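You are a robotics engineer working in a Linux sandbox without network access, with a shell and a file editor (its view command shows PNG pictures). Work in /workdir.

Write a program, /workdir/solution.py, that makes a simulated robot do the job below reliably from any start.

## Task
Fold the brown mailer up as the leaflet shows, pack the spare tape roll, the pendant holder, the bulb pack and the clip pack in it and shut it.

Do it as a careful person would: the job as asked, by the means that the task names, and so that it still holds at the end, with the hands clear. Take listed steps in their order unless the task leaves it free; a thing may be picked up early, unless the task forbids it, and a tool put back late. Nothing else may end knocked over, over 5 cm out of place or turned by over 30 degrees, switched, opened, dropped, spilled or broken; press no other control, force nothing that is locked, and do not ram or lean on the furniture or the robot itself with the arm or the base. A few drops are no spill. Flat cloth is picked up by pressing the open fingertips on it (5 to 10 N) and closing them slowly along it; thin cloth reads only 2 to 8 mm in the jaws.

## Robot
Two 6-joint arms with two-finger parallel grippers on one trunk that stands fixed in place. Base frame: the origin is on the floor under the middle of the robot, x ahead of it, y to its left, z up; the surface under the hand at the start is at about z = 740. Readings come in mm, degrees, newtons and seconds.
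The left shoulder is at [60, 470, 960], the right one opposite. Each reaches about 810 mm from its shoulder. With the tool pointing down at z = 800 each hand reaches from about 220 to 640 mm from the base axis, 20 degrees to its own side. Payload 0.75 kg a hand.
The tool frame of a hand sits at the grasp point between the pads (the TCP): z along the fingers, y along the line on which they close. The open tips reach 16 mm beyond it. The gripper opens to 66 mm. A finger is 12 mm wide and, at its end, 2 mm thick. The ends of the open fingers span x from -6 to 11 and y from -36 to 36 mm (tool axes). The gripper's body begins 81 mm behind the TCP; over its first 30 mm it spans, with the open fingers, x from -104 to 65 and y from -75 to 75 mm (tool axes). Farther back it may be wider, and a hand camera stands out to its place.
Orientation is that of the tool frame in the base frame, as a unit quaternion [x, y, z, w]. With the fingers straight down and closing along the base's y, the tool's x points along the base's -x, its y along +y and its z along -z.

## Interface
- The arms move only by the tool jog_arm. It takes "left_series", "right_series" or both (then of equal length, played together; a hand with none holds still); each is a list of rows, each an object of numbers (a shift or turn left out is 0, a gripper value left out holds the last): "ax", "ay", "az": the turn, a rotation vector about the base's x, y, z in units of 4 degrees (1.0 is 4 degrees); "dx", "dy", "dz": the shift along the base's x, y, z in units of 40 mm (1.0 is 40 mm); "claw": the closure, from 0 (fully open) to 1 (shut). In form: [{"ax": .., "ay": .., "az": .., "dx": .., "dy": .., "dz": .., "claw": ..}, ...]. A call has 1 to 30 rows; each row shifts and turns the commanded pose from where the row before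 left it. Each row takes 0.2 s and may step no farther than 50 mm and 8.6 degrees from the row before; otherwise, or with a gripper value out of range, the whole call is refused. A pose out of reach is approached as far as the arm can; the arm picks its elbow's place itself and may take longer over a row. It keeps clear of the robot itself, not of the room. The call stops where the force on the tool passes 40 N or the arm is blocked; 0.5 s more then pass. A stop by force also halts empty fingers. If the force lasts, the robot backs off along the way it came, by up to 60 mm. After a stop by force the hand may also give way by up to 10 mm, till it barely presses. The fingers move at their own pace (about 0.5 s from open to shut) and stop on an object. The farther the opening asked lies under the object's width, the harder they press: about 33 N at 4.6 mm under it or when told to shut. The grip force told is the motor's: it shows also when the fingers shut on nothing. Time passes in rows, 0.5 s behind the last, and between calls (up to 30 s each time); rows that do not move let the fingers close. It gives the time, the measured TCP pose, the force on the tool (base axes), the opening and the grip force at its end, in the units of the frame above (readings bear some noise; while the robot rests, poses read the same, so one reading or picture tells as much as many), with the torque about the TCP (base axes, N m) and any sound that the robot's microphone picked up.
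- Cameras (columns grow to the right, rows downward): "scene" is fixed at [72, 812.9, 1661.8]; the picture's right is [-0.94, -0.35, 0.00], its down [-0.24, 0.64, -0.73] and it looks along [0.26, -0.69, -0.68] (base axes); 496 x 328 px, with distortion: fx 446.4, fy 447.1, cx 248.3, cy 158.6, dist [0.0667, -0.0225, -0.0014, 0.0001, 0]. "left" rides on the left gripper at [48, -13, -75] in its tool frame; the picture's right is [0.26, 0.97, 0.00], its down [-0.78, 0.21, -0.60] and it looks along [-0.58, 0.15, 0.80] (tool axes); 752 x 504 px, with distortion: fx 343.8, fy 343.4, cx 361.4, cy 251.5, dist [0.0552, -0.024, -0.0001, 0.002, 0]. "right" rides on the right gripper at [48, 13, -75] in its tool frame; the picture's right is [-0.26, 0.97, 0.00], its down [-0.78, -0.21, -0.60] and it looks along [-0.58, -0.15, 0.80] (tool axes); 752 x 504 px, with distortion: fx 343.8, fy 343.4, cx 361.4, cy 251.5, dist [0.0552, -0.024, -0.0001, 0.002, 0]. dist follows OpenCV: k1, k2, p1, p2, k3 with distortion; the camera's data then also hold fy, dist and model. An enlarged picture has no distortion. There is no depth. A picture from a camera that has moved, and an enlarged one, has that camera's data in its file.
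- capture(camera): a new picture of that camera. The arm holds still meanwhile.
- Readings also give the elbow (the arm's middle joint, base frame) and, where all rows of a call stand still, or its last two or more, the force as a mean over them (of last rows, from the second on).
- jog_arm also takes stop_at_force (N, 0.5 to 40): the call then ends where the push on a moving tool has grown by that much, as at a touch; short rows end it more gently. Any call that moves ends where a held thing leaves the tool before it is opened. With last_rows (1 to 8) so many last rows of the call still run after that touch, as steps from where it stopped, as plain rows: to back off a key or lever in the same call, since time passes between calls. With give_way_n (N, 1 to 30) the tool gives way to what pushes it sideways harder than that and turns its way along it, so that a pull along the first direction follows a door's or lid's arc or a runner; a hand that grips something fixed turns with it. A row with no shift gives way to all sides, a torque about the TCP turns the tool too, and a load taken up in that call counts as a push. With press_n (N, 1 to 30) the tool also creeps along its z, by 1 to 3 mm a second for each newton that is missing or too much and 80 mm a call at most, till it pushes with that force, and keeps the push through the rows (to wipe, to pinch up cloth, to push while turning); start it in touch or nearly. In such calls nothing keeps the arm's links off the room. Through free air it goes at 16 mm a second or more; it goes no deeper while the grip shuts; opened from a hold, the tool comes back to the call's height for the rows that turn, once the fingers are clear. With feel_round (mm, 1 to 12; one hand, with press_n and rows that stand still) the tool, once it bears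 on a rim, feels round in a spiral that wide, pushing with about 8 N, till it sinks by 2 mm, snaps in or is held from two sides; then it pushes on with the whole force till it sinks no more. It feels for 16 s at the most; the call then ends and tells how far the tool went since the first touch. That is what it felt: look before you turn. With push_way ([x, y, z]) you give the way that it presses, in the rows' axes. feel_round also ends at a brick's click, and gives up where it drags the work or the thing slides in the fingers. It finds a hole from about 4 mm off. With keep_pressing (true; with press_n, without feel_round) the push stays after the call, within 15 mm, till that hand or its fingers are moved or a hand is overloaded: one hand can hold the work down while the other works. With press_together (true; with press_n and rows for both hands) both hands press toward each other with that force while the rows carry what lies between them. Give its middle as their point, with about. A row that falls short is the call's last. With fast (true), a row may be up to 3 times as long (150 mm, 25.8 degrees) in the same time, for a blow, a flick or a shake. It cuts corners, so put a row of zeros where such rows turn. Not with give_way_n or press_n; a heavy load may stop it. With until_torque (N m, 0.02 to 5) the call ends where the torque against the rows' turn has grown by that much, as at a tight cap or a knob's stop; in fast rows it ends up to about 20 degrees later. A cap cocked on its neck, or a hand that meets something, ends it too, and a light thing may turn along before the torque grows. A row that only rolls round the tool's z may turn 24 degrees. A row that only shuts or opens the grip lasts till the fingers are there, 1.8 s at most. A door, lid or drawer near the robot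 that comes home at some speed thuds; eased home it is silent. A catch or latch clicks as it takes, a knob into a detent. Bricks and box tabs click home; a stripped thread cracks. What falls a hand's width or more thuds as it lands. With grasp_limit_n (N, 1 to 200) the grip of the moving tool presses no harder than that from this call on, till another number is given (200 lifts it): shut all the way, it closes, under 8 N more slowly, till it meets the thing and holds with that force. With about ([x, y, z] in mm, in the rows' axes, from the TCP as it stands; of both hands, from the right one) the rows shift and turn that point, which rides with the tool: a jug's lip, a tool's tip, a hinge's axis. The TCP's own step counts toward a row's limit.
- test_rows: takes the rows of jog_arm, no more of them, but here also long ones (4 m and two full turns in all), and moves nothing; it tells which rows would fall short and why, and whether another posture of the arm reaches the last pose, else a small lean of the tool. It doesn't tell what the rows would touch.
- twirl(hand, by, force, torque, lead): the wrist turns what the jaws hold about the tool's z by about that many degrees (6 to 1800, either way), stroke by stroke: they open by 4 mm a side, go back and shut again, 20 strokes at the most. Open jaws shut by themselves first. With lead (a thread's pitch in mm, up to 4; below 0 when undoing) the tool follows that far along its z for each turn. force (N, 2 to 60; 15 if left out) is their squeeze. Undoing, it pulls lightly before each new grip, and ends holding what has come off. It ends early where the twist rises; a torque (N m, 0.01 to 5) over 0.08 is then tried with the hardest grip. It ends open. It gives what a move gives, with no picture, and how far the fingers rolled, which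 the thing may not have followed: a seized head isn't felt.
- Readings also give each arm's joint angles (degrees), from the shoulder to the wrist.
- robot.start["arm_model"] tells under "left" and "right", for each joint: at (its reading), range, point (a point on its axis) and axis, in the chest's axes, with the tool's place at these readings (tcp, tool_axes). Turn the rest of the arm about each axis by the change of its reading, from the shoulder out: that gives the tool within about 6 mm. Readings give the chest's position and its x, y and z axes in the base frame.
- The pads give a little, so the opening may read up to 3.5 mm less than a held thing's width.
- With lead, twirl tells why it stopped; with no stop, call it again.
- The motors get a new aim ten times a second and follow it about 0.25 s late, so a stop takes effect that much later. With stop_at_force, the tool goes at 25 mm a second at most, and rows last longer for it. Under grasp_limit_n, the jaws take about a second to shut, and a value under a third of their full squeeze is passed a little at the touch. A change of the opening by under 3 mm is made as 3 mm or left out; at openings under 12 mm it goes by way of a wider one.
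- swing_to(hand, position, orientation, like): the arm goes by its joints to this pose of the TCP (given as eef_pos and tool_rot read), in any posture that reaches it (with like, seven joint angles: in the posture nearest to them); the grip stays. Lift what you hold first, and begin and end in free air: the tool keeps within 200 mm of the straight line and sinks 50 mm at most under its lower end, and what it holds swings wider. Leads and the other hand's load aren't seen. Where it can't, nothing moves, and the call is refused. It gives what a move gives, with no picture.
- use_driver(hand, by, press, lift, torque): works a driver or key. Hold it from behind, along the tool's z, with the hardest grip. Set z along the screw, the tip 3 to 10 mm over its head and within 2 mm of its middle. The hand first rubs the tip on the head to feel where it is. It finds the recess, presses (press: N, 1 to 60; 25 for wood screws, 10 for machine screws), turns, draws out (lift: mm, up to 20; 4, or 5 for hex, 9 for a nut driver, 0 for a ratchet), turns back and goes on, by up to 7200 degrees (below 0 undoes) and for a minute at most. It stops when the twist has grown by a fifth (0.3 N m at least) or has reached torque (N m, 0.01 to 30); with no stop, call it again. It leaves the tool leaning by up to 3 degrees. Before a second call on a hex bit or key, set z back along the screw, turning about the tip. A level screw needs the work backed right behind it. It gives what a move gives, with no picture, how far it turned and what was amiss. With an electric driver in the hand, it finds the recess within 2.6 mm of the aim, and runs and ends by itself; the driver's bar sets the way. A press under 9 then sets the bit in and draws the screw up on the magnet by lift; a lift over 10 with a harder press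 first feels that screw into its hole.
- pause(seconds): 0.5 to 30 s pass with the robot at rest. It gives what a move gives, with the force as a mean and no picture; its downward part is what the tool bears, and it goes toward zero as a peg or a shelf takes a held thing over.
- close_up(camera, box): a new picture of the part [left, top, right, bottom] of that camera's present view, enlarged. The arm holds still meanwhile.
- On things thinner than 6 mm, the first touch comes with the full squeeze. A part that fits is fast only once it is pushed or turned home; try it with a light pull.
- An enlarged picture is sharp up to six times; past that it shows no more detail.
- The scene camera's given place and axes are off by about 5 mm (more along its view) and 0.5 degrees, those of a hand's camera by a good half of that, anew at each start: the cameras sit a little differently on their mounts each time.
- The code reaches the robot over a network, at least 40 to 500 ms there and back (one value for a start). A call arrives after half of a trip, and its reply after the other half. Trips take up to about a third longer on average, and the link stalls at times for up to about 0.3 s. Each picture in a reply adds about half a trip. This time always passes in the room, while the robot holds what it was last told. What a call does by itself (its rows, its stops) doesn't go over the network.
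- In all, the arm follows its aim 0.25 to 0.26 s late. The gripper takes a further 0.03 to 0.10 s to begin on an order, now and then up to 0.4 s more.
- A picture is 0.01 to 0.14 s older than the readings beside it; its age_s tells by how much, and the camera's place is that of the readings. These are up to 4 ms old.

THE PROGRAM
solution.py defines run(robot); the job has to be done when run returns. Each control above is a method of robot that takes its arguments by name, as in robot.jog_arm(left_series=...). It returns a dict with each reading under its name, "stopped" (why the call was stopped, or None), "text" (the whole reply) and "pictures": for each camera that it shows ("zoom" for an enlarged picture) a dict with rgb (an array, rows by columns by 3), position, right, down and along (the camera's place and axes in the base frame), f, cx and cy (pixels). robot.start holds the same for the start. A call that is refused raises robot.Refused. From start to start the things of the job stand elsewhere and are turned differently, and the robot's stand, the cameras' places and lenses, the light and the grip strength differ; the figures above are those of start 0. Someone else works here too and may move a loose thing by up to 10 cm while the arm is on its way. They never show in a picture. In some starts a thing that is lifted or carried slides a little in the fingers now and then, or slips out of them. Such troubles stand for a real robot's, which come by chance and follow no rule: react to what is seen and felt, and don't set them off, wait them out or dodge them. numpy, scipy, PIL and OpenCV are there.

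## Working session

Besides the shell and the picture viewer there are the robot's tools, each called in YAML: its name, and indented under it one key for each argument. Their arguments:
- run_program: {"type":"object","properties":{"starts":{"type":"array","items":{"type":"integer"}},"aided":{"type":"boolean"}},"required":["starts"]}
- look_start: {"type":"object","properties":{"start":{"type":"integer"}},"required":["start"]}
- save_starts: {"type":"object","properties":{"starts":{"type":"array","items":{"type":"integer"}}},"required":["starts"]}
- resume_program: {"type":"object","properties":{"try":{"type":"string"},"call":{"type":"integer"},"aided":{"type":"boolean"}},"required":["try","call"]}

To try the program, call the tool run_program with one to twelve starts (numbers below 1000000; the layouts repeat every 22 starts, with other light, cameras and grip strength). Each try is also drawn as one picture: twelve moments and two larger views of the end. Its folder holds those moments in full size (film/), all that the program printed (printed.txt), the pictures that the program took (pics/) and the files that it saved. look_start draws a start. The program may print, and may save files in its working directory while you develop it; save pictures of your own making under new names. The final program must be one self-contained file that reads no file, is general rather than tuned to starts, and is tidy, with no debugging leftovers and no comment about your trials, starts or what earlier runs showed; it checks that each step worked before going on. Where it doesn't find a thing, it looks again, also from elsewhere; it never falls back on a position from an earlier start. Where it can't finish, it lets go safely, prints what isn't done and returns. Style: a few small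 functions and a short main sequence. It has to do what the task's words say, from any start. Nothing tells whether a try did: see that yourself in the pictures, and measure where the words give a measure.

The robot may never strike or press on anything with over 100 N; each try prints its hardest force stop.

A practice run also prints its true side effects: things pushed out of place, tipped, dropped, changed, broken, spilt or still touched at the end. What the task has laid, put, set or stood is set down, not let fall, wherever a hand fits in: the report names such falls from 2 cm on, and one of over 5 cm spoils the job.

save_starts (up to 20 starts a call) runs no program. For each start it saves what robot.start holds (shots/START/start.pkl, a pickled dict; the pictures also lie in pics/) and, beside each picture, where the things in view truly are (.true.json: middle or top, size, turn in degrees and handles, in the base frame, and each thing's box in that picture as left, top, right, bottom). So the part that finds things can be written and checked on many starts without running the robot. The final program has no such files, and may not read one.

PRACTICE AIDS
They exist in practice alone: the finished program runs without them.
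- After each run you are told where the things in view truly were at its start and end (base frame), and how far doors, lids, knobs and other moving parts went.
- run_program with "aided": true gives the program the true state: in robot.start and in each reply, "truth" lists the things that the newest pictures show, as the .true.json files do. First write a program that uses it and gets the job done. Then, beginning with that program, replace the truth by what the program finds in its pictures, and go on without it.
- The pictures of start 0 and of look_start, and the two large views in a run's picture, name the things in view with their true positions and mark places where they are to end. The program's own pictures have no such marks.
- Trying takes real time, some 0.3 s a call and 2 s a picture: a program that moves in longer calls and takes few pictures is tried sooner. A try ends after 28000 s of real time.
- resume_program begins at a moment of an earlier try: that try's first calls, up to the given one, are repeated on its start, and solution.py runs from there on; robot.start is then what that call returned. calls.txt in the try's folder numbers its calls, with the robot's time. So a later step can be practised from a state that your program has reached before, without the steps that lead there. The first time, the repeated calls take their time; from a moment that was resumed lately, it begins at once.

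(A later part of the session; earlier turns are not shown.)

```bash
cd /workdir; cat dev/base.py dev/arm.py dev/model.py dev/mailer.py
```

```text
"""Folds a mailer up, packs four items in it and shuts it.

The hands' cameras calibrate both arms on the flat blank and then keep a model of the mailer, its place and the angle
of every crease, up to date. Card springs back, so each flap is bent well past square. Every step is checked in new
pictures and done again if need be. The main sequence is at the end. Units: mm, degrees, newtons.
"""
import re
from contextlib import suppress

import cv2
import numpy as np
from scipy.ndimage import gaussian_filter, map_coordinates
from scipy.optimize import least_squares
from scipy.spatial.transform import Rotation as Rot

X, Y, Z = np.eye(3)
TABLE = 740.0
TIP = np.array([2.9, 0, 16])                            # the middle of the fingertips in the tool frame
JOINTS = [0, 1, 3, 4, 5, 6]                             # the six joints that move, among the seven read
FRICTION = np.array([.18, 1.05, .5, .22, .3, .3])       # dead band of each joint, degrees
STIFFNESS = np.array([43, 265, 227, 10.4, 37, 10.4])    # of each joint, N m a radian


class Failed(Exception):
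    """A step that could not be done."""


class Unreachable(Failed):
    """A move that was not even begun."""


def unit(v):
    v = np.asarray(v, float)
    return v / np.linalg.norm(v)


def rotv(v):
    return Rot.from_rotvec(v).as_matrix()


def logr(R):
    return Rot.from_matrix(R).as_rotvec()


def rot(axis, deg):
    return cv2.Rodrigues(unit(axis) * np.radians(deg))[0]


def frame(z, x):
    z = unit(z)
    x = unit(np.asarray(x, float) - np.dot(x, z) * z)
    return np.column_stack([x, np.cross(z, x), z])


def aim(az, tilt, roll=0):
    """Tool pointing down, leaning by tilt towards azimuth az; at roll 0 its camera is underneath."""
    return rot(Z, az) @ rot(Y, -tilt) @ np.diag([-1., 1, -1]) @ rot(Z, roll)


# ---------------------------------------------------------------- the arms

class Chain:
    """Kinematics of one arm; err holds joint offsets, a base shift, two link stretches and a base tilt."""

    def __init__(self, model, chest, err=np.zeros(13)):
        self.err, self.at = err, np.array(model['at'])[JOINTS] - err[:6]
        self.range = np.array(model['range'])[JOINTS]
        pts = np.vstack([np.array(model['point'])[JOINTS], model['tcp']]) + chest + err[6:9]
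        pts[2:] += err[9] * unit(pts[2] - pts[1])
        pts[4:] += err[10] * unit(pts[4] - pts[2])
        tilt = rotv(np.radians([*err[11:], 0]))
        pts = (pts - pts[0]) @ tilt.T + pts[0]
        self.points, self.tcp = pts[:6], pts[6]
        self.axes = np.array([tilt @ unit(model['axis'][i]) for i in JOINTS])
        u, _, v = np.linalg.svd(np.array(model['tool_axes']).T)
        self.R = tilt @ u @ v

    def fk(self, q):
        R, t, pts, axes = np.eye(3), np.zeros(3), [], []
        for p, a, Ri in zip(self.points, self.axes, rotv(self.axes * np.radians(q - self.at)[:, None])):
            pts.append(R @ p + t)
            axes.append(R @ a)
            t = t + R @ (p - Ri @ p)
            R = R @ Ri
        return R @ self.tcp + t, R @ self.R, np.array(pts), np.array(axes)

    def jac(self, q):
        p, R, pts, axes = self.fk(q)
        return p, R, np.vstack([np.cross(axes, p - pts).T, axes.T])

    def ik(self, p, R, q, steps=40):
        W = np.r_[1, 1, 1, 200, 200, 200]
        for _ in range(steps):
            p0, R0, J = self.jac(q)
            e = np.r_[p - p0, logr(R @ R0.T)] * W
            if np.linalg.norm(e) < 0.03:
                break
            J = J * W[:, None]
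            d = np.linalg.solve(J.T @ J + 25 * np.eye(6), J.T @ e)
            d *= min(1, 0.35 / np.abs(d).max())
            q = np.clip(q + np.degrees(d), self.range[:, 0] + 2, self.range[:, 1] - 2)
        return q, np.linalg.norm(e)

    def posture(self, p, R, flip=False):
        """Joint values for a pose, worked out afresh: elbow up, wrist bent down (or, with flip, over)."""
        pts, q = self.points, self.at.copy()
        wrist = p - R[:, 2] * np.linalg.norm(self.tcp - pts[4]) - pts[1]
        old = pts[4] - pts[1]
        q[0] += np.degrees(np.arctan2(wrist[1], wrist[0]) - np.arctan2(old[1], old[0])) * self.axes[0][2]
        a, b = np.linalg.norm(pts[2] - pts[1]), np.linalg.norm(pts[4] - pts[2])
        angles = []
        for w in (wrist, old):
            c = np.clip(np.linalg.norm(w), 60, a + b - 1)
            angles.append((np.arctan2(w[2], np.hypot(*w[:2])) + np.arccos((a * a + c * c - b * b) / (2 * a * c)),
                           np.arccos((a * a + b * b - c * c) / (2 * a * b))))
        q[1:3] -= np.degrees(np.subtract(*angles))
        q[3:] = 0
        _, R0, _, axes = self.fk(q)
        B = frame(axes[3], np.cross(axes[4], axes[3]))
        w = Rot.from_matrix(B.T @ R @ R0.T @ B).as_euler('ZYZ', degrees=True)
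        if flip:
            w = np.array([w[0] + 180, -w[1], w[2] + 180])
        q[3:] = (w * [1, 1, np.sign(axes[3] @ axes[5])] + 180) % 360 - 180
        return q

    def sag(self, q):
        """How far the weight of the arm pulls each joint off its command, degrees."""
        p, R, pts, axes = self.fk(q)
        masses = [(0.8, (pts[1] + pts[2]) / 2), (0.55, (pts[2] + pts[3]) / 2), (0.4, (pts[3] + pts[4]) / 2),
                  (0.1, pts[4]), (0.7, p - R[:, 2] * 115)]
        moment = [sum(m * 9.81e-3 * (c - pts[j]) for m, c in masses[max(j - 1, 0):]) for j in range(6)]
        load = np.sum(np.cross(moment, -Z) * axes, 1)
        return np.array([0, .18, .12, .6, .4, 0]) * load


class Arm:
    """One arm, moved in true (calibrated) coordinates; poses are those of the fingertips' middle."""

    def __init__(self, name, start):
        self.name = name
        self.side, self.letter = (1, 'L') if name == 'left' else (-1, 'R')
        self.model, self.chest = start['arm_model'][name], np.array(start['chest position'])
        self.nominal = self.true = Chain(self.model, self.chest)
        self.mount = np.zeros(6)                            # how far the camera is off its given place
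        self.width, self.source = 66.0, None                # the opening asked for; where a held item was taken
        self.push, self.pusher = np.zeros(3), np.zeros(3)   # the force to exert; where, from the fingertips' middle
        self.read(start)
        self.cmd, self.goal, self.lean = np.r_[self.q, 66], self.q.copy(), np.zeros(6)

    def read(self, reply):
        get = lambda key: np.array(reply[f'{self.name}_{key}'], float)
        self.read_p, self.read_R = get('eef_pos'), Rot.from_quat(get('tool_rot')).as_matrix()
        q = get('joint angles')[JOINTS]
        p, R, J = self.nominal.jac(q)
        J = J[:3] * np.radians(1)
        self.q = q + np.linalg.solve(J.T @ J + 9 * np.eye(6), J.T @ (self.read_p - p))
        self.opening, self.force = float(get('opening')), get('force')

    def halt(self):
        self.goal, self.cmd, self.push = self.q.copy(), np.r_[self.q - self.true.sag(self.q), self.width], np.zeros(3)

    def pose(self, q=None):
        p, R = self.true.fk(self.q if q is None else q)[:2]
        return p + R @ TIP, R

    def pressing(self):
        return self.push[2] < -8

    def follows(self, within, trouble):
        """Makes sure that the fingertips are about where they should be."""
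        if np.linalg.norm(self.pose()[0] - self.pose(self.goal)[0]) > within:
            raise Failed(trouble)

    def reaches(self, p, R):
        return self.true.ik(p - R @ TIP, R, self.goal)[1] < .1

    def solve(self, p, R, q=None):
        q, miss = self.true.ik(p - R @ TIP, R, self.goal if q is None else q)
        if miss > 1.5:
            raise Unreachable(f'the {self.name} hand cannot reach {np.round(p)}')
        return q

    def line(self, poses, speed, turn):
        """Joints, force and opening for rows of 0.2 s along straight lines through poses (p, R[, force[, opening]])."""
        (p0, R0), rest, q = self.pose(self.goal), np.r_[self.push, self.width], self.goal
        out = [np.r_[q, rest]]
        for p, R, *more in poses:
            w, new = logr(R @ R0.T), np.r_[(*more, rest[len(np.r_[(*more, [])]):])]
            n = max(1, int(np.ceil(max(np.linalg.norm(p - p0) / speed, np.degrees(np.linalg.norm(w)) / turn) * 5)))
            for t in np.arange(1, n + 1) / n:
                q = self.solve(p0 + (p - p0) * t, rotv(w * t) @ R0, q)
                out.append(np.r_[q, rest + (new - rest) * t])
            p0, R0, rest = p, R, new
        return np.array(out)

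    def commands(self, path, relax):
        """Commands that lead each joint by its friction, sag and load, and at last rest in the dead band."""
        out = []
        for point in path:
            q, self.push, self.width = point[:6], point[6:9], point[9]
            step, self.goal = q - self.goal, q
            self.lean = np.where(np.abs(step) > 0.02, np.sign(step), self.lean)
            out.append(np.r_[q + FRICTION * self.lean - self.true.sag(q) + self.strain(q), self.width])
        if relax:
            out += [out[-1], out[-1] - np.r_[FRICTION * self.lean, 0]]
            self.lean = np.zeros(6)
        return out

    def strain(self, q):
        """How far the commands must lead for the fingertips to exert the force self.push."""
        p, R, J = self.true.jac(q)
        return np.degrees(J.T @ np.r_[self.push, np.cross(R @ (TIP + self.pusher), self.push)] / 1000 / STIFFNESS)

    def row(self, cmd):
        (p0, R0), (p1, R1) = self.nominal.fk(self.cmd[:6])[:2], self.nominal.fk(cmd[:6])[:2]
        values = np.r_[(p1 - p0) / 40, np.degrees(logr(R1 @ R0.T)) / 4, np.clip(1 - cmd[6] / 66, 0, 1)]
        self.cmd = cmd
        return dict(zip(('dx', 'dy', 'dz', 'ax', 'ay', 'az', 'claw'), map(float, values)))

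    def step_size(self, a, b):
        (p0, R0), (p1, R1) = self.nominal.fk(a[:6])[:2], self.nominal.fk(b[:6])[:2]
        return max(np.linalg.norm(p1 - p0) / 48, np.degrees(np.linalg.norm(logr(R1 @ R0.T))) / 8.3)


class Rig:
    """Both arms and the cameras."""

    def __init__(self, robot):
        self.robot, self.clicks = robot, 0
        self.left, self.right = Arm('left', robot.start), Arm('right', robot.start)
        self.arms = self.working = (self.left, self.right)

    def call(self, tool, **args):
        try:
            reply = getattr(self.robot, tool)(**args)
        except self.robot.Refused as why:
            raise Unreachable(f'{tool} was refused: {why}')
        self.clicks += str(reply.get('heard')).count('click')
        if 'left_eef_pos' in reply:
            for arm in self.arms:
                arm.read(reply)
        return reply

    def swing(self, arm, p, R, flip=False):
        """A joint move through free air."""
        q = arm.solve(p, R, arm.nominal.posture(p - R @ TIP, R, flip))
        self.command(arm, q + FRICTION * np.sign(q - arm.q) - arm.true.sag(q))
        arm.goal, arm.lean, arm.push = q, np.zeros(6), np.zeros(3)

    def command(self, arm, joints):
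        """Sets the arm's command outright."""
        p, R = arm.nominal.fk(joints)[:2]
        for _ in range(3):
            reply = self.call('swing_to', hand=arm.name, position=p.tolist(), like=np.insert(joints, 2, 0).tolist(),
                              orientation=Rot.from_matrix(R).as_quat().tolist())
            if 'left the tool' not in (reply['stopped'] or ''):
                break
        arm.cmd = np.r_[joints, arm.cmd[6]]
        if reply['stopped']:
            arm.halt()
            raise Failed(f'the {arm.name} arm was stopped: {reply["stopped"]}')

    def resume(self, arm, joints):
        """Takes a move up again after a stop, which has set the command to the measured pose."""
        try:
            self.command(arm, joints)
        except Unreachable:
            arm.cmd = np.r_[arm.q, arm.cmd[6]]

    def play(self, cmds, **options):
        """Sends joint commands, one list an arm, as rows. Card sliding out of the fingers is no reason to stop."""
        todo = [{arm: c[min(k, len(c) - 1)] for arm, c in cmds.items()} for k in range(max(map(len, cmds.values())))]
        while todo:
            rows, done = {arm: [] for arm in cmds}, []
            for k, aims in enumerate(todo):
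                parts = int(max(arm.step_size(arm.cmd, c) for arm, c in aims.items()) * 1.05) + 1
                if len(done) + parts > 30:
                    break
                done += [k + 1] * parts
                for arm, c in aims.items():
                    rows[arm] += [arm.row(q) for q in np.linspace(arm.cmd, c, parts + 1)[1:]]
            reply = self.call('jog_arm', **{arm.name + '_series': r for arm, r in rows.items()}, **options)
            why = reply['stopped'] or ('out of reach' if 'out of reach' in reply['text'] else '')
            if 'left the tool' in why:
                done = done[:int(re.search(r'row (\d+)', why)[1])]
                for arm, c in todo[done[-1] - 1].items():
                    self.resume(arm, c[:6])
            elif why:
                for arm in cmds:
                    arm.halt()
                raise Failed(f'a move was stopped: {why}')
            todo = todo[done[-1]:]

    def move(self, paths, speed=120, turn=35, relax=True, **options):
        """Moves the fingertips along lists of poses, {arm: [(p, R), ...]}, the arms keeping in step."""
        self.working = tuple(paths)
        lines = {arm: arm.line(poses, speed, turn) for arm, poses in paths.items()}
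        n = max(len(q) for q in lines.values())
        for arm, q in lines.items():
            at = np.linspace(0, len(q) - 1, n)[1:]
            lines[arm] = np.column_stack([np.interp(at, np.arange(len(q)), c) for c in q.T])
        return self.play({arm: arm.commands(q, relax) for arm, q in lines.items()}, **options)

    def settle(self, *arms, tol=1.0, tries=4):
        """Works off what friction has left of a move through free air."""
        lead = {(arm, way): 0.8 * FRICTION for arm in arms for way in (1, -1)}
        for _ in range(tries):
            cmds, ways = {}, {}
            for arm in arms:
                (p, R), (pg, Rg) = arm.pose(), arm.pose(arm.goal)
                if np.linalg.norm(p - pg) > 11:
                    raise Failed(f'the {arm.name} hand is held up')
                if np.linalg.norm(p - pg) > tol or np.linalg.norm(logr(R @ Rg.T)) > 0.012:
                    ways[arm] = np.sign(arm.goal - arm.q) * (np.abs(arm.goal - arm.q) > 0.05)
                    rest = arm.goal - arm.true.sag(arm.goal)
                    push = rest + ways[arm] * np.where(ways[arm] > 0, lead[arm, 1], lead[arm, -1])
                    cmds[arm] = [np.r_[c, arm.width] for c in (push, push, rest)]
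            if not cmds:
                break
            self.play(cmds)
            for (arm, way), value in lead.items():
                value += 0.8 * way * (arm.goal - arm.q) * (ways.get(arm, 0) == way)
                np.minimum(value, 1.6 * FRICTION + .6, out=value)

    def grip(self, arms, opening, limit=200):
        for arm in arms:
            arm.width = opening
        self.play({arm: [np.r_[arm.cmd[:6], opening]] for arm in arms}, grasp_limit_n=limit)

    def picture(self, camera):
        """A picture with its camera put where it truly is."""
        pic = dict(self.call('capture', camera=camera)['pictures'][camera])
        axes = np.column_stack([pic['right'], pic['down'], pic['along']])
        if camera == 'scene':
            pic['p'], pic['R'] = pic['position'], axes
        else:
            arm = getattr(self, camera)
            pic['q'] = arm.q.copy()
            pic['on_tool'] = arm.read_R.T @ (pic['position'] - arm.read_p), arm.read_R.T @ axes
            pic['p'], pic['R'] = hand_camera(arm.true, arm.mount, pic)
        return pic


def hand_camera(chain, mount, pic):
    p, R = chain.fk(pic['q'])[:2]
    return p + R @ (pic['on_tool'][0] + mount[:3]), R @ rotv(mount[3:] / 300) @ pic['on_tool'][1]


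def project(pic, P, pose=None):
    p, R = pose or (pic['p'], pic['R'])
    c = (np.asarray(P, float) - p) @ R
    z = np.maximum(c[..., 2], 1e-3)
    x, y = np.clip(c[..., 0] / z, -1.6, 1.6), np.clip(c[..., 1] / z, -1.6, 1.6)
    k = pic.get('dist')
    if k is not None:
        r2 = x * x + y * y
        g = 1 + k[0] * r2 + k[1] * r2 * r2
        x, y = x * g + 2 * k[2] * x * y + k[3] * (r2 + 2 * x * x), y * g + k[2] * (r2 + 2 * y * y) + 2 * k[3] * x * y
    return np.stack([pic['f'] * x + pic['cx'], pic.get('fy', pic['f']) * y + pic['cy']], -1)


# ---------------------------------------------------------------- the mailer
# On the blank, u runs from the front wall towards the lid and v to the left, both from the middle of the base.
# Panels that come in pairs end in L or R; 'bear' and 'fear' are the ears of the back and the front wall.

def mirror(points):
    return [(u, -v) for u, v in points[::-1]]


def both(points):
    return points + mirror(points)


def blank_panels():
    """For each panel: the one it hangs on, a point of their crease, the way out from there, and its outline."""
    notch = [(-114.5 + 10.5 * np.sin(a), 10.5 * np.cos(a)) for a in np.radians([60, 30, 0])]
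    corner = [(254 + 22 * np.sin(a), 56 + 22 * np.cos(a)) for a in np.linspace(0, np.pi / 2, 5)]
    panels = {'base': (None, (0, 0), (1, 0), both([(-56.5, 93.4), (56.5, 93.4)])),
              'front': ('base', (-56.5, 0), (-1, 0), both(notch + [(-114.5, 91), (-56.5, 91)]) + [(-104, 0)]),
              'back': ('base', (56.5, 0), (1, 0), both([(56.5, 91), (114.5, 91)])),
              'lid': ('back', (114.5, 0), (1, 0), both([(114.5, 83.3), (225.5, 83.3)])),
              'tuck': ('lid', (224.2, 0), (1, 0), both([(224.2, 78)] + corner))}
    outer = [(-56.5, 93.4), (-58, 101), (-58, 152.7), (58, 152.7), (58, 101), (56.5, 93.4)]
    top = [(-54, 151.4), (-54, 158.4), (54, 158.4), (54, 151.4)]
    inner = [(17.5, 215.4), (19.5, 218.4), (37.5, 218.4), (39.5, 215.4), (51, 215.4), (54, 158.4)]
    ear = [(59.7, 90), (59.7, 138.5), (63.5, 142.3), (97.3, 142.3), (111, 117.5), (112.7, 90)]
    wing = [(117.5, 82.1), (119, 90), (122.5, 98), (128, 105.5), (135, 113), (148, 123), (163, 132), (201.5, 132),
            (218.5, 82.1)]
    opposite = lambda points: [(-u, v) for u, v in points[::-1]]
    for s, n in ((1, 'L'), (-1, 'R')):
        for name, parent, crease, outline in (('outer', 'base', 93.4, outer), ('top', 'outer' + n, 151.4, top),
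                                              ('inner', 'top' + n, 158.4, opposite(inner) + inner),
                                              ('bear', 'back', 90, ear), ('fear', 'front', 90, opposite(ear)),
                                              ('wing', 'lid', 82.1, wing)):
            panels[name + n] = parent, (0, crease * s), (0, s), outline if s > 0 else mirror(outline)
    return panels


PANELS = blank_panels()


def on_table(pose, uv, z=TABLE + 3):
    """Points of a thing that lies at pose (x, y, turn), in the room."""
    c, s = np.cos(np.radians(pose[2])), np.sin(np.radians(pose[2]))
    return np.c_[pose[0] + c * uv[:, 0] - s * uv[:, 1], pose[1] + s * uv[:, 0] + c * uv[:, 1], np.full(len(uv), z)]


class Mailer:
    """Where the mailer lies and how far its creases are bent; v, az and roll are given as for the left arm."""

    def __init__(self, pose, angles=()):
        self.pose, self.angles = np.array(pose, float), {**dict.fromkeys(PANELS, 0.0), **dict(angles)}

    def moved(self, by, **bent):
        return Mailer(self.pose + by, {**self.angles, **bent})

    def at(self, u, v, z):
        return on_table(self.pose, np.array([[u, v]], float), TABLE + z)[0]

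    def way(self, u, v, z=0):
        return rot(Z, self.pose[2]) @ [u, v, z]

    def frames(self, **bent):
        """For each panel, the turn and shift that take its flat (u, v, height over the card's middle) into the room."""
        out = {'base': (rot(Z, self.pose[2]), self.at(0, 0, 1.5))}
        for name, (parent, hinge, way, _) in PANELS.items():
            if parent:
                (R, t), a = out[parent], np.r_[hinge, 0]
                turn = rot(np.cross(np.r_[way, 0], Z), bent.get(name, self.angles[name]))
                out[name] = R @ turn, t + R @ (a - turn @ a)
        return out

    def on(self, panel, u, v, h, **bent):
        R, t = self.frames(**bent)[panel]
        return R @ [u, v, h] + t

    def local(self, p):
        return rot(Z, -self.pose[2]) @ (p - self.at(0, 0, 0))

    def aim(self, arm, az, tilt, roll=0):
        return aim(az * arm.side + self.pose[2], tilt, roll * arm.side)

    def hand(self, arm, u, v, z, *lean):
        return self.at(u, v * arm.side, z), self.aim(arm, *lean)
```

```bash
cd /workdir; cat dev/steps.py
```

```text
# ---------------------------------------------------------------- small moves
# A pose is (place, orientation[, force to exert[, opening]]) of the fingertips' middle.

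def moment(length, angle):
    """About how hard a crease of that length resists at that angle, N mm."""
    return 0.017 * length * min(angle, 0.425 * angle + 7.5)


def finger(p, R, opening, way):
    """The hand's pose that puts at p the fingertip that lies towards way."""
    return p - R[:, 1] * np.sign(R[:, 1] @ way) * opening / 2, R


def touching(p, R):
    """The pose in which the lowest corner of the fingertips is at p's height."""
    return p + Z * (5.4 * abs(R[2, 0]) + 1.5 * abs(R[2, 1])), R


def lift(rig, *arms, to=130):
    """Takes the hands straight up."""
    poses = {arm: arm.pose(arm.goal) for arm in arms}
    rig.move({arm: [(p + Z, R, 0 * Z), (np.r_[p[:2], TABLE + to], R)] for arm, (p, R) in poses.items()})


def park(rig, *arms):
    for arm in arms:
        rig.swing(arm, np.array([330, 430. * arm.side, 1000]), aim(0, 0))


def put_back(rig, arm):
    """Sets an item that is still in the grip down where it was taken."""
    source, arm.source = arm.source, None
    if source and arm.opening > 18:
        arm.halt()
        rig.resume(arm, arm.cmd[:6])
        lift(rig, arm, to=95)
        rig.move({arm: [(np.r_[source[0][:2], TABLE + 95], source[1]), source]})


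def let_go(rig, arm):
    """Lifts fingers that press, or else stops pushing and opens them a little."""
    arm.pusher = np.zeros(3)
    if arm.pressing():
        return lift(rig, arm, to=arm.pose()[0][2] - TABLE + 15)
    arm.halt()
    rig.resume(arm, arm.cmd[:6])
    if arm.opening > 1:
        rig.grip([arm], min(arm.opening + 14, 66))


def back_off(rig, arm):
    p, R = arm.pose(arm.goal)
    if p[2] < TABLE + 200:
        rig.move({arm: [(p - 25 * R[:, 2] + 4 * Z, R), (p - 70 * R[:, 2] + 25 * Z, R)]})


def watch(rig, arm, further=0):
    """A picture of the work place from this hand's side."""
    rig.grip([arm], 66)
    rig.swing(arm, np.array([320, (170. + 25 * further) * arm.side, 990 + 25 * further]), aim(-72 * arm.side, 18))
    return prepare(rig.picture(arm.name))


def press(rig, poses):
    """Sets fingertips down from just above and presses with them: {arm: (p, R, force)}."""
    rig.move({arm: [(p + 7 * Z, R)] for arm, (p, R, _) in poses.items()})
    rig.settle(*poses, tol=0.7)
    rig.move({arm: [(p - Z, R), (p - Z, R), (p - 2 * Z, R, force)] for arm, (p, R, force) in poses.items()},
             speed=40, relax=False)


def drag(rig, box, goal):
    """Slides the mailer to a pose with a fingertip on either side; the one with the longer way presses harder."""
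    u = {arm: np.clip(305 - box.at(0, 120 * arm.side, 0)[0], -20, 50) for arm in rig.arms}
    spot = lambda m, arm, z=1: touching(m.at(u[arm], 120 * arm.side, z),
                                        aim(np.clip(m.pose[2], -12, 12) - 90 * arm.side, 27, -90 * arm.side))
    rig.grip(rig.arms, 0)
    for arm in rig.arms:
        rig.swing(arm, *spot(box, arm, 90))
    way = [Mailer(box.pose + (goal - box.pose) * t) for t in np.linspace(0, 1, 7)[1:]]
    far = {arm: np.linalg.norm(spot(way[-1], arm)[0] - spot(box, arm)[0]) for arm in rig.arms}
    press(rig, {arm: (*spot(box, arm, 3), -Z * (5.5 + 8 * far[arm] / sum(far.values()))) for arm in rig.arms})
    rig.move({arm: [spot(m, arm) for m in way] for arm in rig.arms}, speed=50, relax=False)
    box.pose = np.array(goal, float)
    for _ in range(6):
        lag = {arm: (spot(box, arm)[0] - arm.pose()[0]) * [1, 1, 0] for arm in rig.arms}
        slipped = box.way(0, 1) * ((lag[rig.left] - lag[rig.right]) @ box.way(0, 1)) / 2
        lag = {arm: lag[arm] - slipped * arm.side for arm in rig.arms}
        if max(map(np.linalg.norm, lag.values())) < 3:
            break
        rig.move({arm: [(arm.pose(arm.goal)[0] + lag[arm].clip(-12, 12), spot(box, arm)[1])] for arm in rig.arms},
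                 speed=20, relax=False)
    rig.move({arm: [spot(box, arm)] for arm in rig.arms})
    lift(rig, *rig.arms, to=90)


def pin(rig, box, arm, u, v, az, tilt, roll, force=14, opening=56):
    """Holds the base down with both fingertips."""
    p, R = touching(*box.hand(arm, u, v, 3, az, tilt, roll))
    rig.grip([arm], opening)
    rig.swing(arm, p + box.way(-25, 50 * arm.side, 110), R)
    rig.move({arm: [(p + box.way(-10, 0, 70), R)]})
    press(rig, {arm: (p, R, -force * Z)})


def unpin(rig, box, arm, up=70):
    p, R = arm.pose(arm.goal)
    rig.move({arm: [(p + Z, R, 0 * Z), (p + box.way(-up / 7, 0, up), R),
                    (p + box.way(-20, 170 * arm.side, up + 30), R)]})


# ---------------------------------------------------------------- folding the tray

def pinch_up(rig, box, arm, u, v, az):
    """Lifts a side flap: one fingertip holds the card down, the other bears on the cut edge, and the hand turns."""
    way = box.way(0, arm.side)
    leaning = lambda angle: rot(np.cross(way, Z), angle) @ box.aim(arm, az, 0)
    p, R = finger(box.at(u, (v + 5.5 - 66) * arm.side, 3), leaning(-2.5), 66, -way)
    holder = -Y * np.sign(R[:, 1] @ way)
    rig.grip([arm], 66)
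    rig.swing(arm, p + 100 * Z, R)
    arm.pusher = holder * 25
    press(rig, {arm: (p, R, -12 * Z)})
    rig.grip([arm], 52, 7)
    (p, R), arm.pusher = arm.pose(), holder * 30
    pivot = np.r_[(p + R @ holder * arm.opening / 2)[:2], TABLE + 1]
    pose = lambda angle: finger(pivot, leaning(angle), 60, -way)
    turn = next((angle for angle in (36, 34, 32) if arm.reaches(*pose(angle + 1))), 29)
    rig.move({arm: [pose(a) for a in np.r_[np.linspace(-2.5, -1, 6), np.linspace(0, turn, 8)]]}, relax=False)
    p, R = pose(turn)
    arm.pusher, arm.width = np.zeros(3), 66
    rig.move({arm: [(p + 6 * Z, R, 0 * Z), (p - 12 * R[:, 2] + 20 * Z, leaning(turn * .8)), (p + 80 * Z, leaning(0))]},
             grasp_limit_n=200)


def scoop_wall(rig, box, arm, wall, r=37):
    """Slides a finger in under a lifted ear, raises the wall with it and grips the ear."""
    s, w = arm.side, 1 if wall == 'back' else -1

    def pose(v, angle, h, opening=30, pull=0):
        R = box.aim(arm, -90, 56 - angle / 10, w * angle - 90)
        inward = box.frames(**{wall: angle})[wall][0][:, 2]
        force = inward * moment(190, angle) / r + box.way(0, s * pull)
        return *finger(box.on(wall, w * (56.5 + r), v * s, h, **{wall: angle}), R, opening, -inward), force, opening

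    rig.grip([arm], 30)
    p, R, *_ = pose(151, 0, 2)
    rig.swing(arm, p + 70 * Z, R, flip=(w > 0) == (s > 0))
    for height in (3, 0):
        rig.move({arm: [(p + height * Z, R)]})
        rig.settle(arm, tol=.7)
    under = [pose(138, 0, 2), pose(124, 0, 6), pose(100, 0, 3), pose(80, 3, 1)]
    rig.move({arm: under + [pose(80, a, 0) for a in np.linspace(8, 65, 7)]}, speed=40, relax=False)
    rig.move({arm: [pose(84, 65, -1.5, 13), pose(100, 65, -1.5, 13, 1), pose(100, 65, -1.5, 0)]}, relax=False)
    if arm.opening < 1:
        raise Failed(f'the ear of the {wall} wall is not in the grip')
    return pose(100, 65, 0)[1]


def turn_wall(rig, box, arm, other, wall, R, top=146, r=37):
    """Turns a wall far past upright by its gripped ear, so that it springs back to stand."""
    s, w = arm.side, 1 if wall == 'back' else -1
    ear = wall[0] + 'ear' + arm.letter
    back = box.frames(**{wall: 65})[wall][0].T @ -R[:, 2]
    first = np.degrees(np.arctan2(back[2], abs(back[1])))
    hold = box.frames(**{wall: 65, ear: first})[ear][0].T @ R

    def pose(angle, load=1):
        bent = np.interp(angle, [65, 100, 146], [first, -4, -32])
        turn, shift = box.frames(**{wall: angle, ear: bent})[ear]
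        return turn @ [w * (56.5 + r), 98 * s, 0] + shift, turn @ hold, -Z * np.interp(angle, [100, 140], [2, 5 * load])

    rig.move({arm: [pose(72)]}, relax=False)
    unpin(rig, box, other, 20)
    pin(rig, box, other, 0, 178, -90, 30, 0)
    rig.move({arm: [pose(a) for a in np.linspace(80, top, 10)]}, speed=60, relax=False)
    rig.move({arm: [pose(a, .3) for a in np.linspace(top - 6, 82, 8)]}, speed=60, relax=False)
    p, R, _ = pose(82)
    rig.move({arm: [(p, R, 0 * Z, 40), (p, R), (p - 60 * R[:, 2], R), (p - 60 * R[:, 2] + 50 * Z, R)]})
    box.angles[wall], box.angles[ear] = 75, -8


def crease_wall(rig, box, arm, other, wall):
    """Presses a raised wall over till it nearly lies on the base, so that it springs back to upright."""
    w, first = 1 if wall == 'back' else -1, box.angles[wall]

    def pose(angle, load=1, gap=4):
        turn, shift = box.frames(**{wall: angle})[wall]
        R = box.aim(arm, *((-130, np.interp(angle, [105, 160], [52, 18]), 30) if w > 0 else (0, 12, 180)))
        force = np.interp(angle, [first, 140, 150, 162], [0, 5, 8, 16]) * load
        box.angles[wall] = angle  # dev
        return turn @ [w * (56.5 + 45), 60 * arm.side, -gap] + shift, R, turn[:, 2] * force

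    rig.grip([arm], 0)
    p, R, _ = pose(first, 0, 22)
    away = box.at(100 * w, 175 * arm.side, 70), R
    rig.swing(arm, away[0] + 50 * Z, R)
    rig.move({arm: [away, (p, R)]})
    for a in np.r_[np.linspace(first, 145, 7), 150, 156, 162, 166]:
        rig.move({arm: [pose(a)]}, speed=60, relax=False)
    rig.call('pause', seconds=15)
    for a in np.linspace(160, 95, 7):
        rig.move({arm: [pose(a, .3)]}, speed=60, relax=False)
    rig.move({arm: [pose(90, 0, 30), away]})
    box.angles.update({wall: 94, wall[0] + 'earL': -45, wall[0] + 'earR': -45})
    unpin(rig, box, other, 30)


def fold_ear(rig, box, arm, wall):
    """Pushes an ear round till it nearly meets its wall, so that it springs back to square."""
    s, w = arm.side, 1 if wall == 'back' else -1
    ear = wall[0] + 'ear' + arm.letter

    def pose(angle, reach=40, load=1, gap=6):
        turn, shift = box.frames(**{wall: min(box.angles[wall], 90), ear: angle})[ear]
        shift = shift + Z * np.interp(angle, [5, 60], [-3, 3])
        az = np.interp(angle, [40, 145], [-90, -70]) if w > 0 else np.interp(angle, [0, 50], [-102, -84])
        lean = -12 if w > 0 else np.interp(angle, [60, 140], [0, 12])
        R = rot(box.way(0, 1), lean) @ box.aim(arm, az, 47, -90)
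        box.angles[ear] = angle  # dev
        return turn @ [w * 73, (90 + reach) * s, -gap] + shift, R, turn[:, 2] * moment(53, max(angle, 0)) / 40 * load

    rig.grip([arm], 0)
    p, R, _ = pose(0, 32, gap=55)
    rig.swing(arm, p + box.way(0, 45 * s, 50), R)
    rig.move({arm: [(p, R), pose(0, 32, gap=35)]})
    for a in np.linspace(0, 156 if w > 0 else 152, 12):
        rig.move({arm: [pose(a)]}, speed=70, relax=False)
        if a > 20:
            arm.follows(18, 'the ear is caught')
    rig.move({arm: [pose(a, load=k) for a, k in ((125, .6), (100, .3), (75, 0), (50, 0))] + [pose(35, 75, 0)]})
    box.angles[ear] = 77
    lift(rig, arm, to=60)


def stand_wall(rig, box, arm, wall):
    """Sets a wall upright by pressing its folded ear down on the base."""
    w = 1 if wall == 'back' else -1
    pose = lambda u, v, z: box.hand(arm, w * u, v, z, -66 if w > 0 else -84, 52, -90)
    rig.grip([arm], 0)
    rig.swing(arm, *pose(30, 130, 95))
    rig.move({arm: [pose(30, 80, 72)]})
    rig.move({arm: [pose(30, 80, 57), (*pose(22, 80, 47), -4 * Z), pose(22, 80, 47), pose(22, 80, 47)]},
             speed=20, relax=False)
    rig.move({arm: [(*pose(22, 80, 70), 0 * Z), pose(22, 130, 95)]})


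ROLLING = (62, 75, 90, 105, 120, 135, 148, 160), (45, 36, 28, 20, 14, 9, 4, 0)   # how the hand leans as a side rolls


def side_pose(box, arm, outer, total, reach, gap, tilt, opening, lower=False):
    """The pose with the inner (or lower) fingertip on the back of the inner wall, the side being bent so.

    outer is the outer wall's angle, total that of the two creases above it. With no opening given, the other
    fingertip bears on the outer wall.
    """
    n, out = arm.letter, box.way(0, arm.side)
    bent = {'outer' + n: outer, 'top' + n: total / 2, 'inner' + n: total / 2}
    turn, shift = box.frames(**bent)['inner' + n]
    R = rot(out * arm.side, -np.interp(tilt, [20, 52], [24, 0])) @ box.aim(arm, -90, tilt, -90)
    p = turn @ [-4, (158.4 + reach) * arm.side, -gap] + shift
    if opening is None:
        turned, hinge = box.frames(**bent)['outer' + n][0][:, 2], box.at(0, 93.4 * arm.side, 1.5)
        opening = min((2.6 + turned @ (p - hinge)) / np.cos(np.radians(outer + tilt - 90)), 66)
    box.angles.update(bent)  # dev
    force = turn[:, 2] * np.interp(outer + total, [20, 120, 200, 240], [0, 1.2, 1.8, 0])
    return *finger(p, R, opening, out if lower else -out), force, opening


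def scoop_side(rig, box, arm):
    """Slides a finger in under the lifted inner wall and bends the side up, so that it stays off the table."""
    def pose(outer, total, reach=38, gap=1.5):
        return side_pose(box, arm, outer, total, reach, gap, 56 - outer / 3, 36, lower=True)

    rig.grip([arm], 36)
    p, R, *_ = pose(0, 0, 66, -.5)
    rig.swing(arm, p + 70 * Z, R)
    for height in (3, 0):
        rig.move({arm: [(p + height * Z, R)]})
        rig.settle(arm, tol=.7)
    under = [pose(0, 0, 52, -.5), pose(0, 0, 40, -2.5), pose(4, 12)]
    rig.move({arm: under + [pose(a, 12 + a * .6) for a in np.linspace(12, 65, 6)]}, speed=50, relax=False)
    rig.move({arm: [pose(45, 35), pose(25, 25), pose(15, 20, 50, 8), pose(15, 20, 85, 8)]})
    lift(rig, arm, to=110)
    box.angles.update({panel + arm.letter: angle for panel, angle in (('outer', 28), ('top', 8), ('inner', 14))})


def raise_side(rig, box, arm):
    """Stands the outer wall up by pushing on the inner one; gives how far that is rolled."""
    def pose(outer, total, tilt, opening, gap=1.5, reach=35):
        return side_pose(box, arm, outer, total, reach, gap, tilt, opening)

    rig.grip([arm], 10)
    p, R, *_ = pose(20, 18, 52, 10, 20, 85)
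    rig.swing(arm, p + 60 * Z, R)
    rig.move({arm: [(p, R)]})
    rig.move({arm: [pose(20, 18, 52, 10, 20, 72), pose(20, 18, 52, 10, 16), pose(32, 28, 52, 10, 4),
                    pose(50, 40, 50, 30), pose(70, 52, 48, 50), pose(86, 62, 45, 56)]}, speed=60, relax=False)
    return 62


def catch_side(rig, box, arm):
    """Takes a side that has sprung half open between the fingers and stands its outer wall up."""
    outer, top, inner = (box.angles[panel + arm.letter] for panel in ('outer', 'top', 'inner'))
    first, last = np.array([outer, top + inner, 52]), np.array([90, min(top + inner + 20, 130), 0])
    last[2] = np.interp(last[1], *ROLLING)
    poses = [side_pose(box, arm, outer, total, 35, 1.5, tilt, None)
             for outer, total, tilt in np.linspace(first, last, 6)]
    p, R, _, opening = poses[0]
    rig.grip([arm], min(opening + 16, 66))
    rig.swing(arm, p - 75 * R[:, 2], R)
    rig.move({arm: [(p - 3 * R[:, 2], R)]})
    rig.move({arm: poses}, speed=40, relax=False)
    return last[1]


def roll_side(rig, box, arm, rolled):
    """Rolls the inner wall on over the ears while the other finger keeps the outer wall upright."""
    pose = lambda total, reach=35: side_pose(box, arm, 90, total, reach, 1.5, np.interp(total, *ROLLING), None)
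    arm.follows(14, 'the side is caught')
    rig.move({arm: [pose(total) for total in range(75, 136, 15) if total > rolled]}, speed=40, relax=False)
    arm.follows(14, 'the side is caught')
    p, R, *_ = pose(160, 43)
    rig.move({arm: [pose(148, 38), (p, R, -3 * Z, 26), (p, R), (p, R)]}, speed=40, relax=False)


def latch_side(rig, box, arm):
    """Squeezes the double wall and strokes it downwards till both tabs have clicked into their slots."""
    pose = lambda reach: side_pose(box, arm, 90, 180, reach, 1.5, 0, 9)[:2]
    heard = rig.clicks
    for squeeze in (14, 17, 20, 20, 24, 24):
        rig.move({arm: [(*pose(33), 0 * Z, 20)]}, speed=40)
        rig.grip([arm], 0, squeeze)
        rig.call('pause', seconds=2)
        rig.move({arm: [(*pose(35), -16 * Z), (*pose(48), -16 * Z)]}, speed=4, relax=False)
        rig.move({arm: [(*pose(48), 0 * Z)] * 2}, relax=False)
        rig.grip([arm], 20)
        if rig.clicks > heard + 1:
            break
    rig.grip([arm], 30)
    lift(rig, arm, to=100)
    box.angles.update({panel + arm.letter: 89 for panel in ('outer', 'top', 'inner', 'bear', 'fear')})
    if rig.clicks == heard:
        raise Failed('the tabs did not click')


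def press_side(rig, box, arm):
    """Presses the top of a double wall down, with the fingertips' edge across it and lower on the inside."""
    p, R = box.hand(arm, -4, 89, 62, -90, -8)
    R = rot(box.way(0, 1), -22) @ R
    rig.grip([arm], 0)
    rig.swing(arm, p + 60 * Z, R)
    press(rig, {arm: (p, R, -20 * Z)})
    rig.call('pause', seconds=3)
    arm.follows(14, 'the finger has slipped off')
    lift(rig, arm, to=100)
    box.angles.update({panel + arm.letter: 90 for panel in ('outer', 'top', 'inner')})


def hold_side(rig, box, arm, lean=24, goal=None):
    """Grips a finished side wall and, given a goal, slides the mailer there."""
    def pose():
        p, R = box.hand(arm, -4, 89.9, 36, -90, 0, -90)
        return p, rot(box.way(0, 1), -lean) @ R

    p, R = pose()
    rig.grip([arm], 30)
    rig.swing(arm, p - 95 * R[:, 2], R)
    rig.move({arm: [(p - 45 * R[:, 2], R)]})
    rig.settle(arm)
    rig.move({arm: [(p, R)]})
    rig.grip([arm], 0, 20)
    if goal is not None:
        box.pose = goal * 1.0
        rig.move({arm: [pose()]}, speed=50, turn=20)
        rig.settle(arm)


def leave_side(rig, arm):
    rig.grip([arm], 30)
    p, R = arm.pose(arm.goal)
    rig.move({arm: [(p - 85 * R[:, 2], R)]})
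    park(rig, arm)
```

```bash
cd /workdir; for s in 218 221 219; do echo == $s; cat runs/075_start$s/printed.txt; ls runs/075_start$s/pics | grep png | tail -30 | tr '\n' ' '; ls runs/075_start$s; done
```

```text
== 218
packing the bulb pack: the bulb pack is not where it was
packing the clip pack: the clip pack is not where it was
packing the clip pack: the clip pack is not where it was
packing the clip pack: the clip pack is not where it was
packing the clip pack: the clip pack is not where it was
Gave up (packing the clip pack). Not done: packing the clip pack, shutting the lid.
834_left.png 837_right.png 843_right.png 853_left.png 856_right.png 861_left.png 865_right.png 871_right.png 889_left.png 892_right.png 898_right.png 908_left.png 911_right.png 916_left.png 921_right.png 925_left.png 929_right.png 934_right.png 944_left.png 947_right.png 952_left.png 956_right.png 960_left.png 964_right.png 969_right.png 979_left.png 983_right.png 988_left.png 992_right.png 996_left.png calls.txt
film
film.png
pics
printed.txt
solution.py
== 221
moving the pendant holder: the pendant holder is not where it was
moving the pendant holder: the pendant holder is not where it was
moving the pendant holder: the pendant holder is not where it was
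moving the pendant holder: the pendant holder is not where it was
Gave up (moving the pendant holder). Not done: folding the mailer, packing the tape roll, packing the pendant holder, packing the bulb pack, packing the clip pack, shutting the lid.
000_scene.png 003_scene.png 005_left.png 008_left.png 010_left.png 013_left.png 015_left.png 018_left.png 020_left.png 023_left.png 026_right.png 029_right.png 031_right.png 034_right.png 036_right.png 039_right.png 041_right.png 044_right.png 048_left.png 052_right.png 058_left.png 062_right.png 068_left.png 080_left.png 086_left.png 098_left.png 104_left.png 115_left.png 121_left.png 132_left.png calls.txt
film
film.png
pics
printed.txt
solution.py
== 219
folding the right side: a move was stopped: out of reach
folding the right side: a move was stopped: out of reach
folding the right side: a move was stopped: out of reach
folding the right side: a move was stopped: out of reach
folding the right side: a move was stopped: out of reach
Gave up (folding the right side). Not done: folding the mailer, packing the tape roll, packing the pendant holder, packing the bulb pack, packing the clip pack, shutting the lid.
311_right.png 331_left.png 334_right.png 351_left.png 354_right.png 393_left.png 423_left.png 426_right.png 478_left.png 481_right.png 533_left.png 536_right.png 563_left.png 566_right.png 590_left.png 618_left.png 622_right.png 637_left.png 640_right.png 669_right.png 687_left.png 690_right.png 716_left.png 720_right.png 747_left.png 750_right.png 778_left.png 781_right.png 808_left.png 811_right.png calls.txt
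film
film.png
pics
printed.txt
solution.py
```

```bash
cd /workdir; python3 - <<'E'
from PIL import Image
fs=['075_start218/pics/871_right.png','075_start218/pics/934_right.png','075_start218/pics/969_right.png','075_start221/pics/068_left.png','075_start221/pics/086_left.png','075_start221/pics/058_left.png']
W=Image.new('RGB',(752*2,504*3))
for i,f in enumerate(fs):
    W.paste(Image.open('runs/'+f).convert('RGB'),(752*(i%2),504*(i//2)))
W.save('v/fail075.png')
E
sed -n 860,1000p runs/075_start218/calls.txt | cut -c1-170 | grep -n capture; sed -n 660,720p runs/075_start219/calls.txt | cut -c1-250; cat runs/075_start221/pics/068_left.json
```

```text
1:860 1533.0 s capture
5:864 1538.7 s capture
10:869 1546.3 s capture
20:879 1559.4 s capture
23:882 1562.8 s capture
28:887 1569.6 s capture
32:891 1574.2 s capture
36:895 1579.2 s capture
40:899 1584.9 s capture
45:904 1592.5 s capture
55:914 1605.8 s capture
58:917 1609.2 s capture
63:922 1616.0 s capture
67:926 1620.6 s capture
71:930 1625.8 s capture
75:934 1631.3 s capture
80:939 1639.0 s capture
90:949 1652.0 s capture
93:952 1655.3 s capture
98:957 1662.1 s capture
102:961 1666.7 s capture
106:965 1671.7 s capture
110:969 1677.3 s capture
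660 1015.5 s jog_arm
661 1017.0 s swing_to
662 1017.0 s capture
663 1018.5 s swing_to
664 1020.1 s swing_to
665 1024.3 s jog_arm
666 1026.1 s swing_to
667 1027.7 s jog_arm
668 1028.8 s jog_arm
669 1030.0 s jog_arm
670 1031.2 s jog_arm
671 1032.3 s jog_arm
672 1033.7 s jog_arm
673 1035.3 s jog_arm
674 1036.3 s jog_arm
675 1038.6 s swing_to
676 1040.4 s jog_arm
677 1043.2 s jog_arm
678 1044.6 s jog_arm
679 1045.4 s swing_to
680 1046.3 s jog_arm
681 1048.3 s jog_arm
682 1050.2 s swing_to
683 1051.0 s swing_to
684 1052.0 s jog_arm
685 1054.0 s jog_arm
686 1055.7 s swing_to
687 1056.7 s jog_arm
688 1058.1 s swing_to
689 1058.2 s capture
690 1059.5 s jog_arm
691 1061.0 s swing_to
692 1061.3 s capture
693 1062.8 s swing_to
694 1064.3 s swing_to
695 1069.2 s jog_arm
696 1071.0 s swing_to
697 1072.5 s jog_arm
698 1073.7 s jog_arm
699 1074.9 s jog_arm
700 1076.1 s jog_arm
701 1077.2 s jog_arm
702 1078.6 s jog_arm
703 1080.2 s jog_arm
704 1081.1 s jog_arm
705 1083.5 s swing_to
706 1085.2 s jog_arm
707 1088.5 s jog_arm
708 1090.0 s jog_arm
709 1090.8 s swing_to
710 1091.7 s jog_arm
711 1093.7 s jog_arm
712 1095.7 s swing_to
713 1096.4 s swing_to
714 1097.4 s jog_arm
715 1099.4 s jog_arm
716 1101.1 s swing_to
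717 1102.8 s jog_arm
718 1104.3 s swing_to
719 1104.3 s capture
720 1105.7 s jog_arm
{"position": [256.5, 272.0, 895.3], "right": [-0.9455, 0.3252, -0.0185], "down": [0.2469, 0.7526, 0.6105], "along": [0.2125, 0.5726, -0.7919], "f": 343.8, "cx": 361.4, "cy": 251.5, "fy": 343.4, "dist": [0.0552, -0.024, -0.0001, 0.002, 0], "model": "radial", "age_s": 0.036}
```

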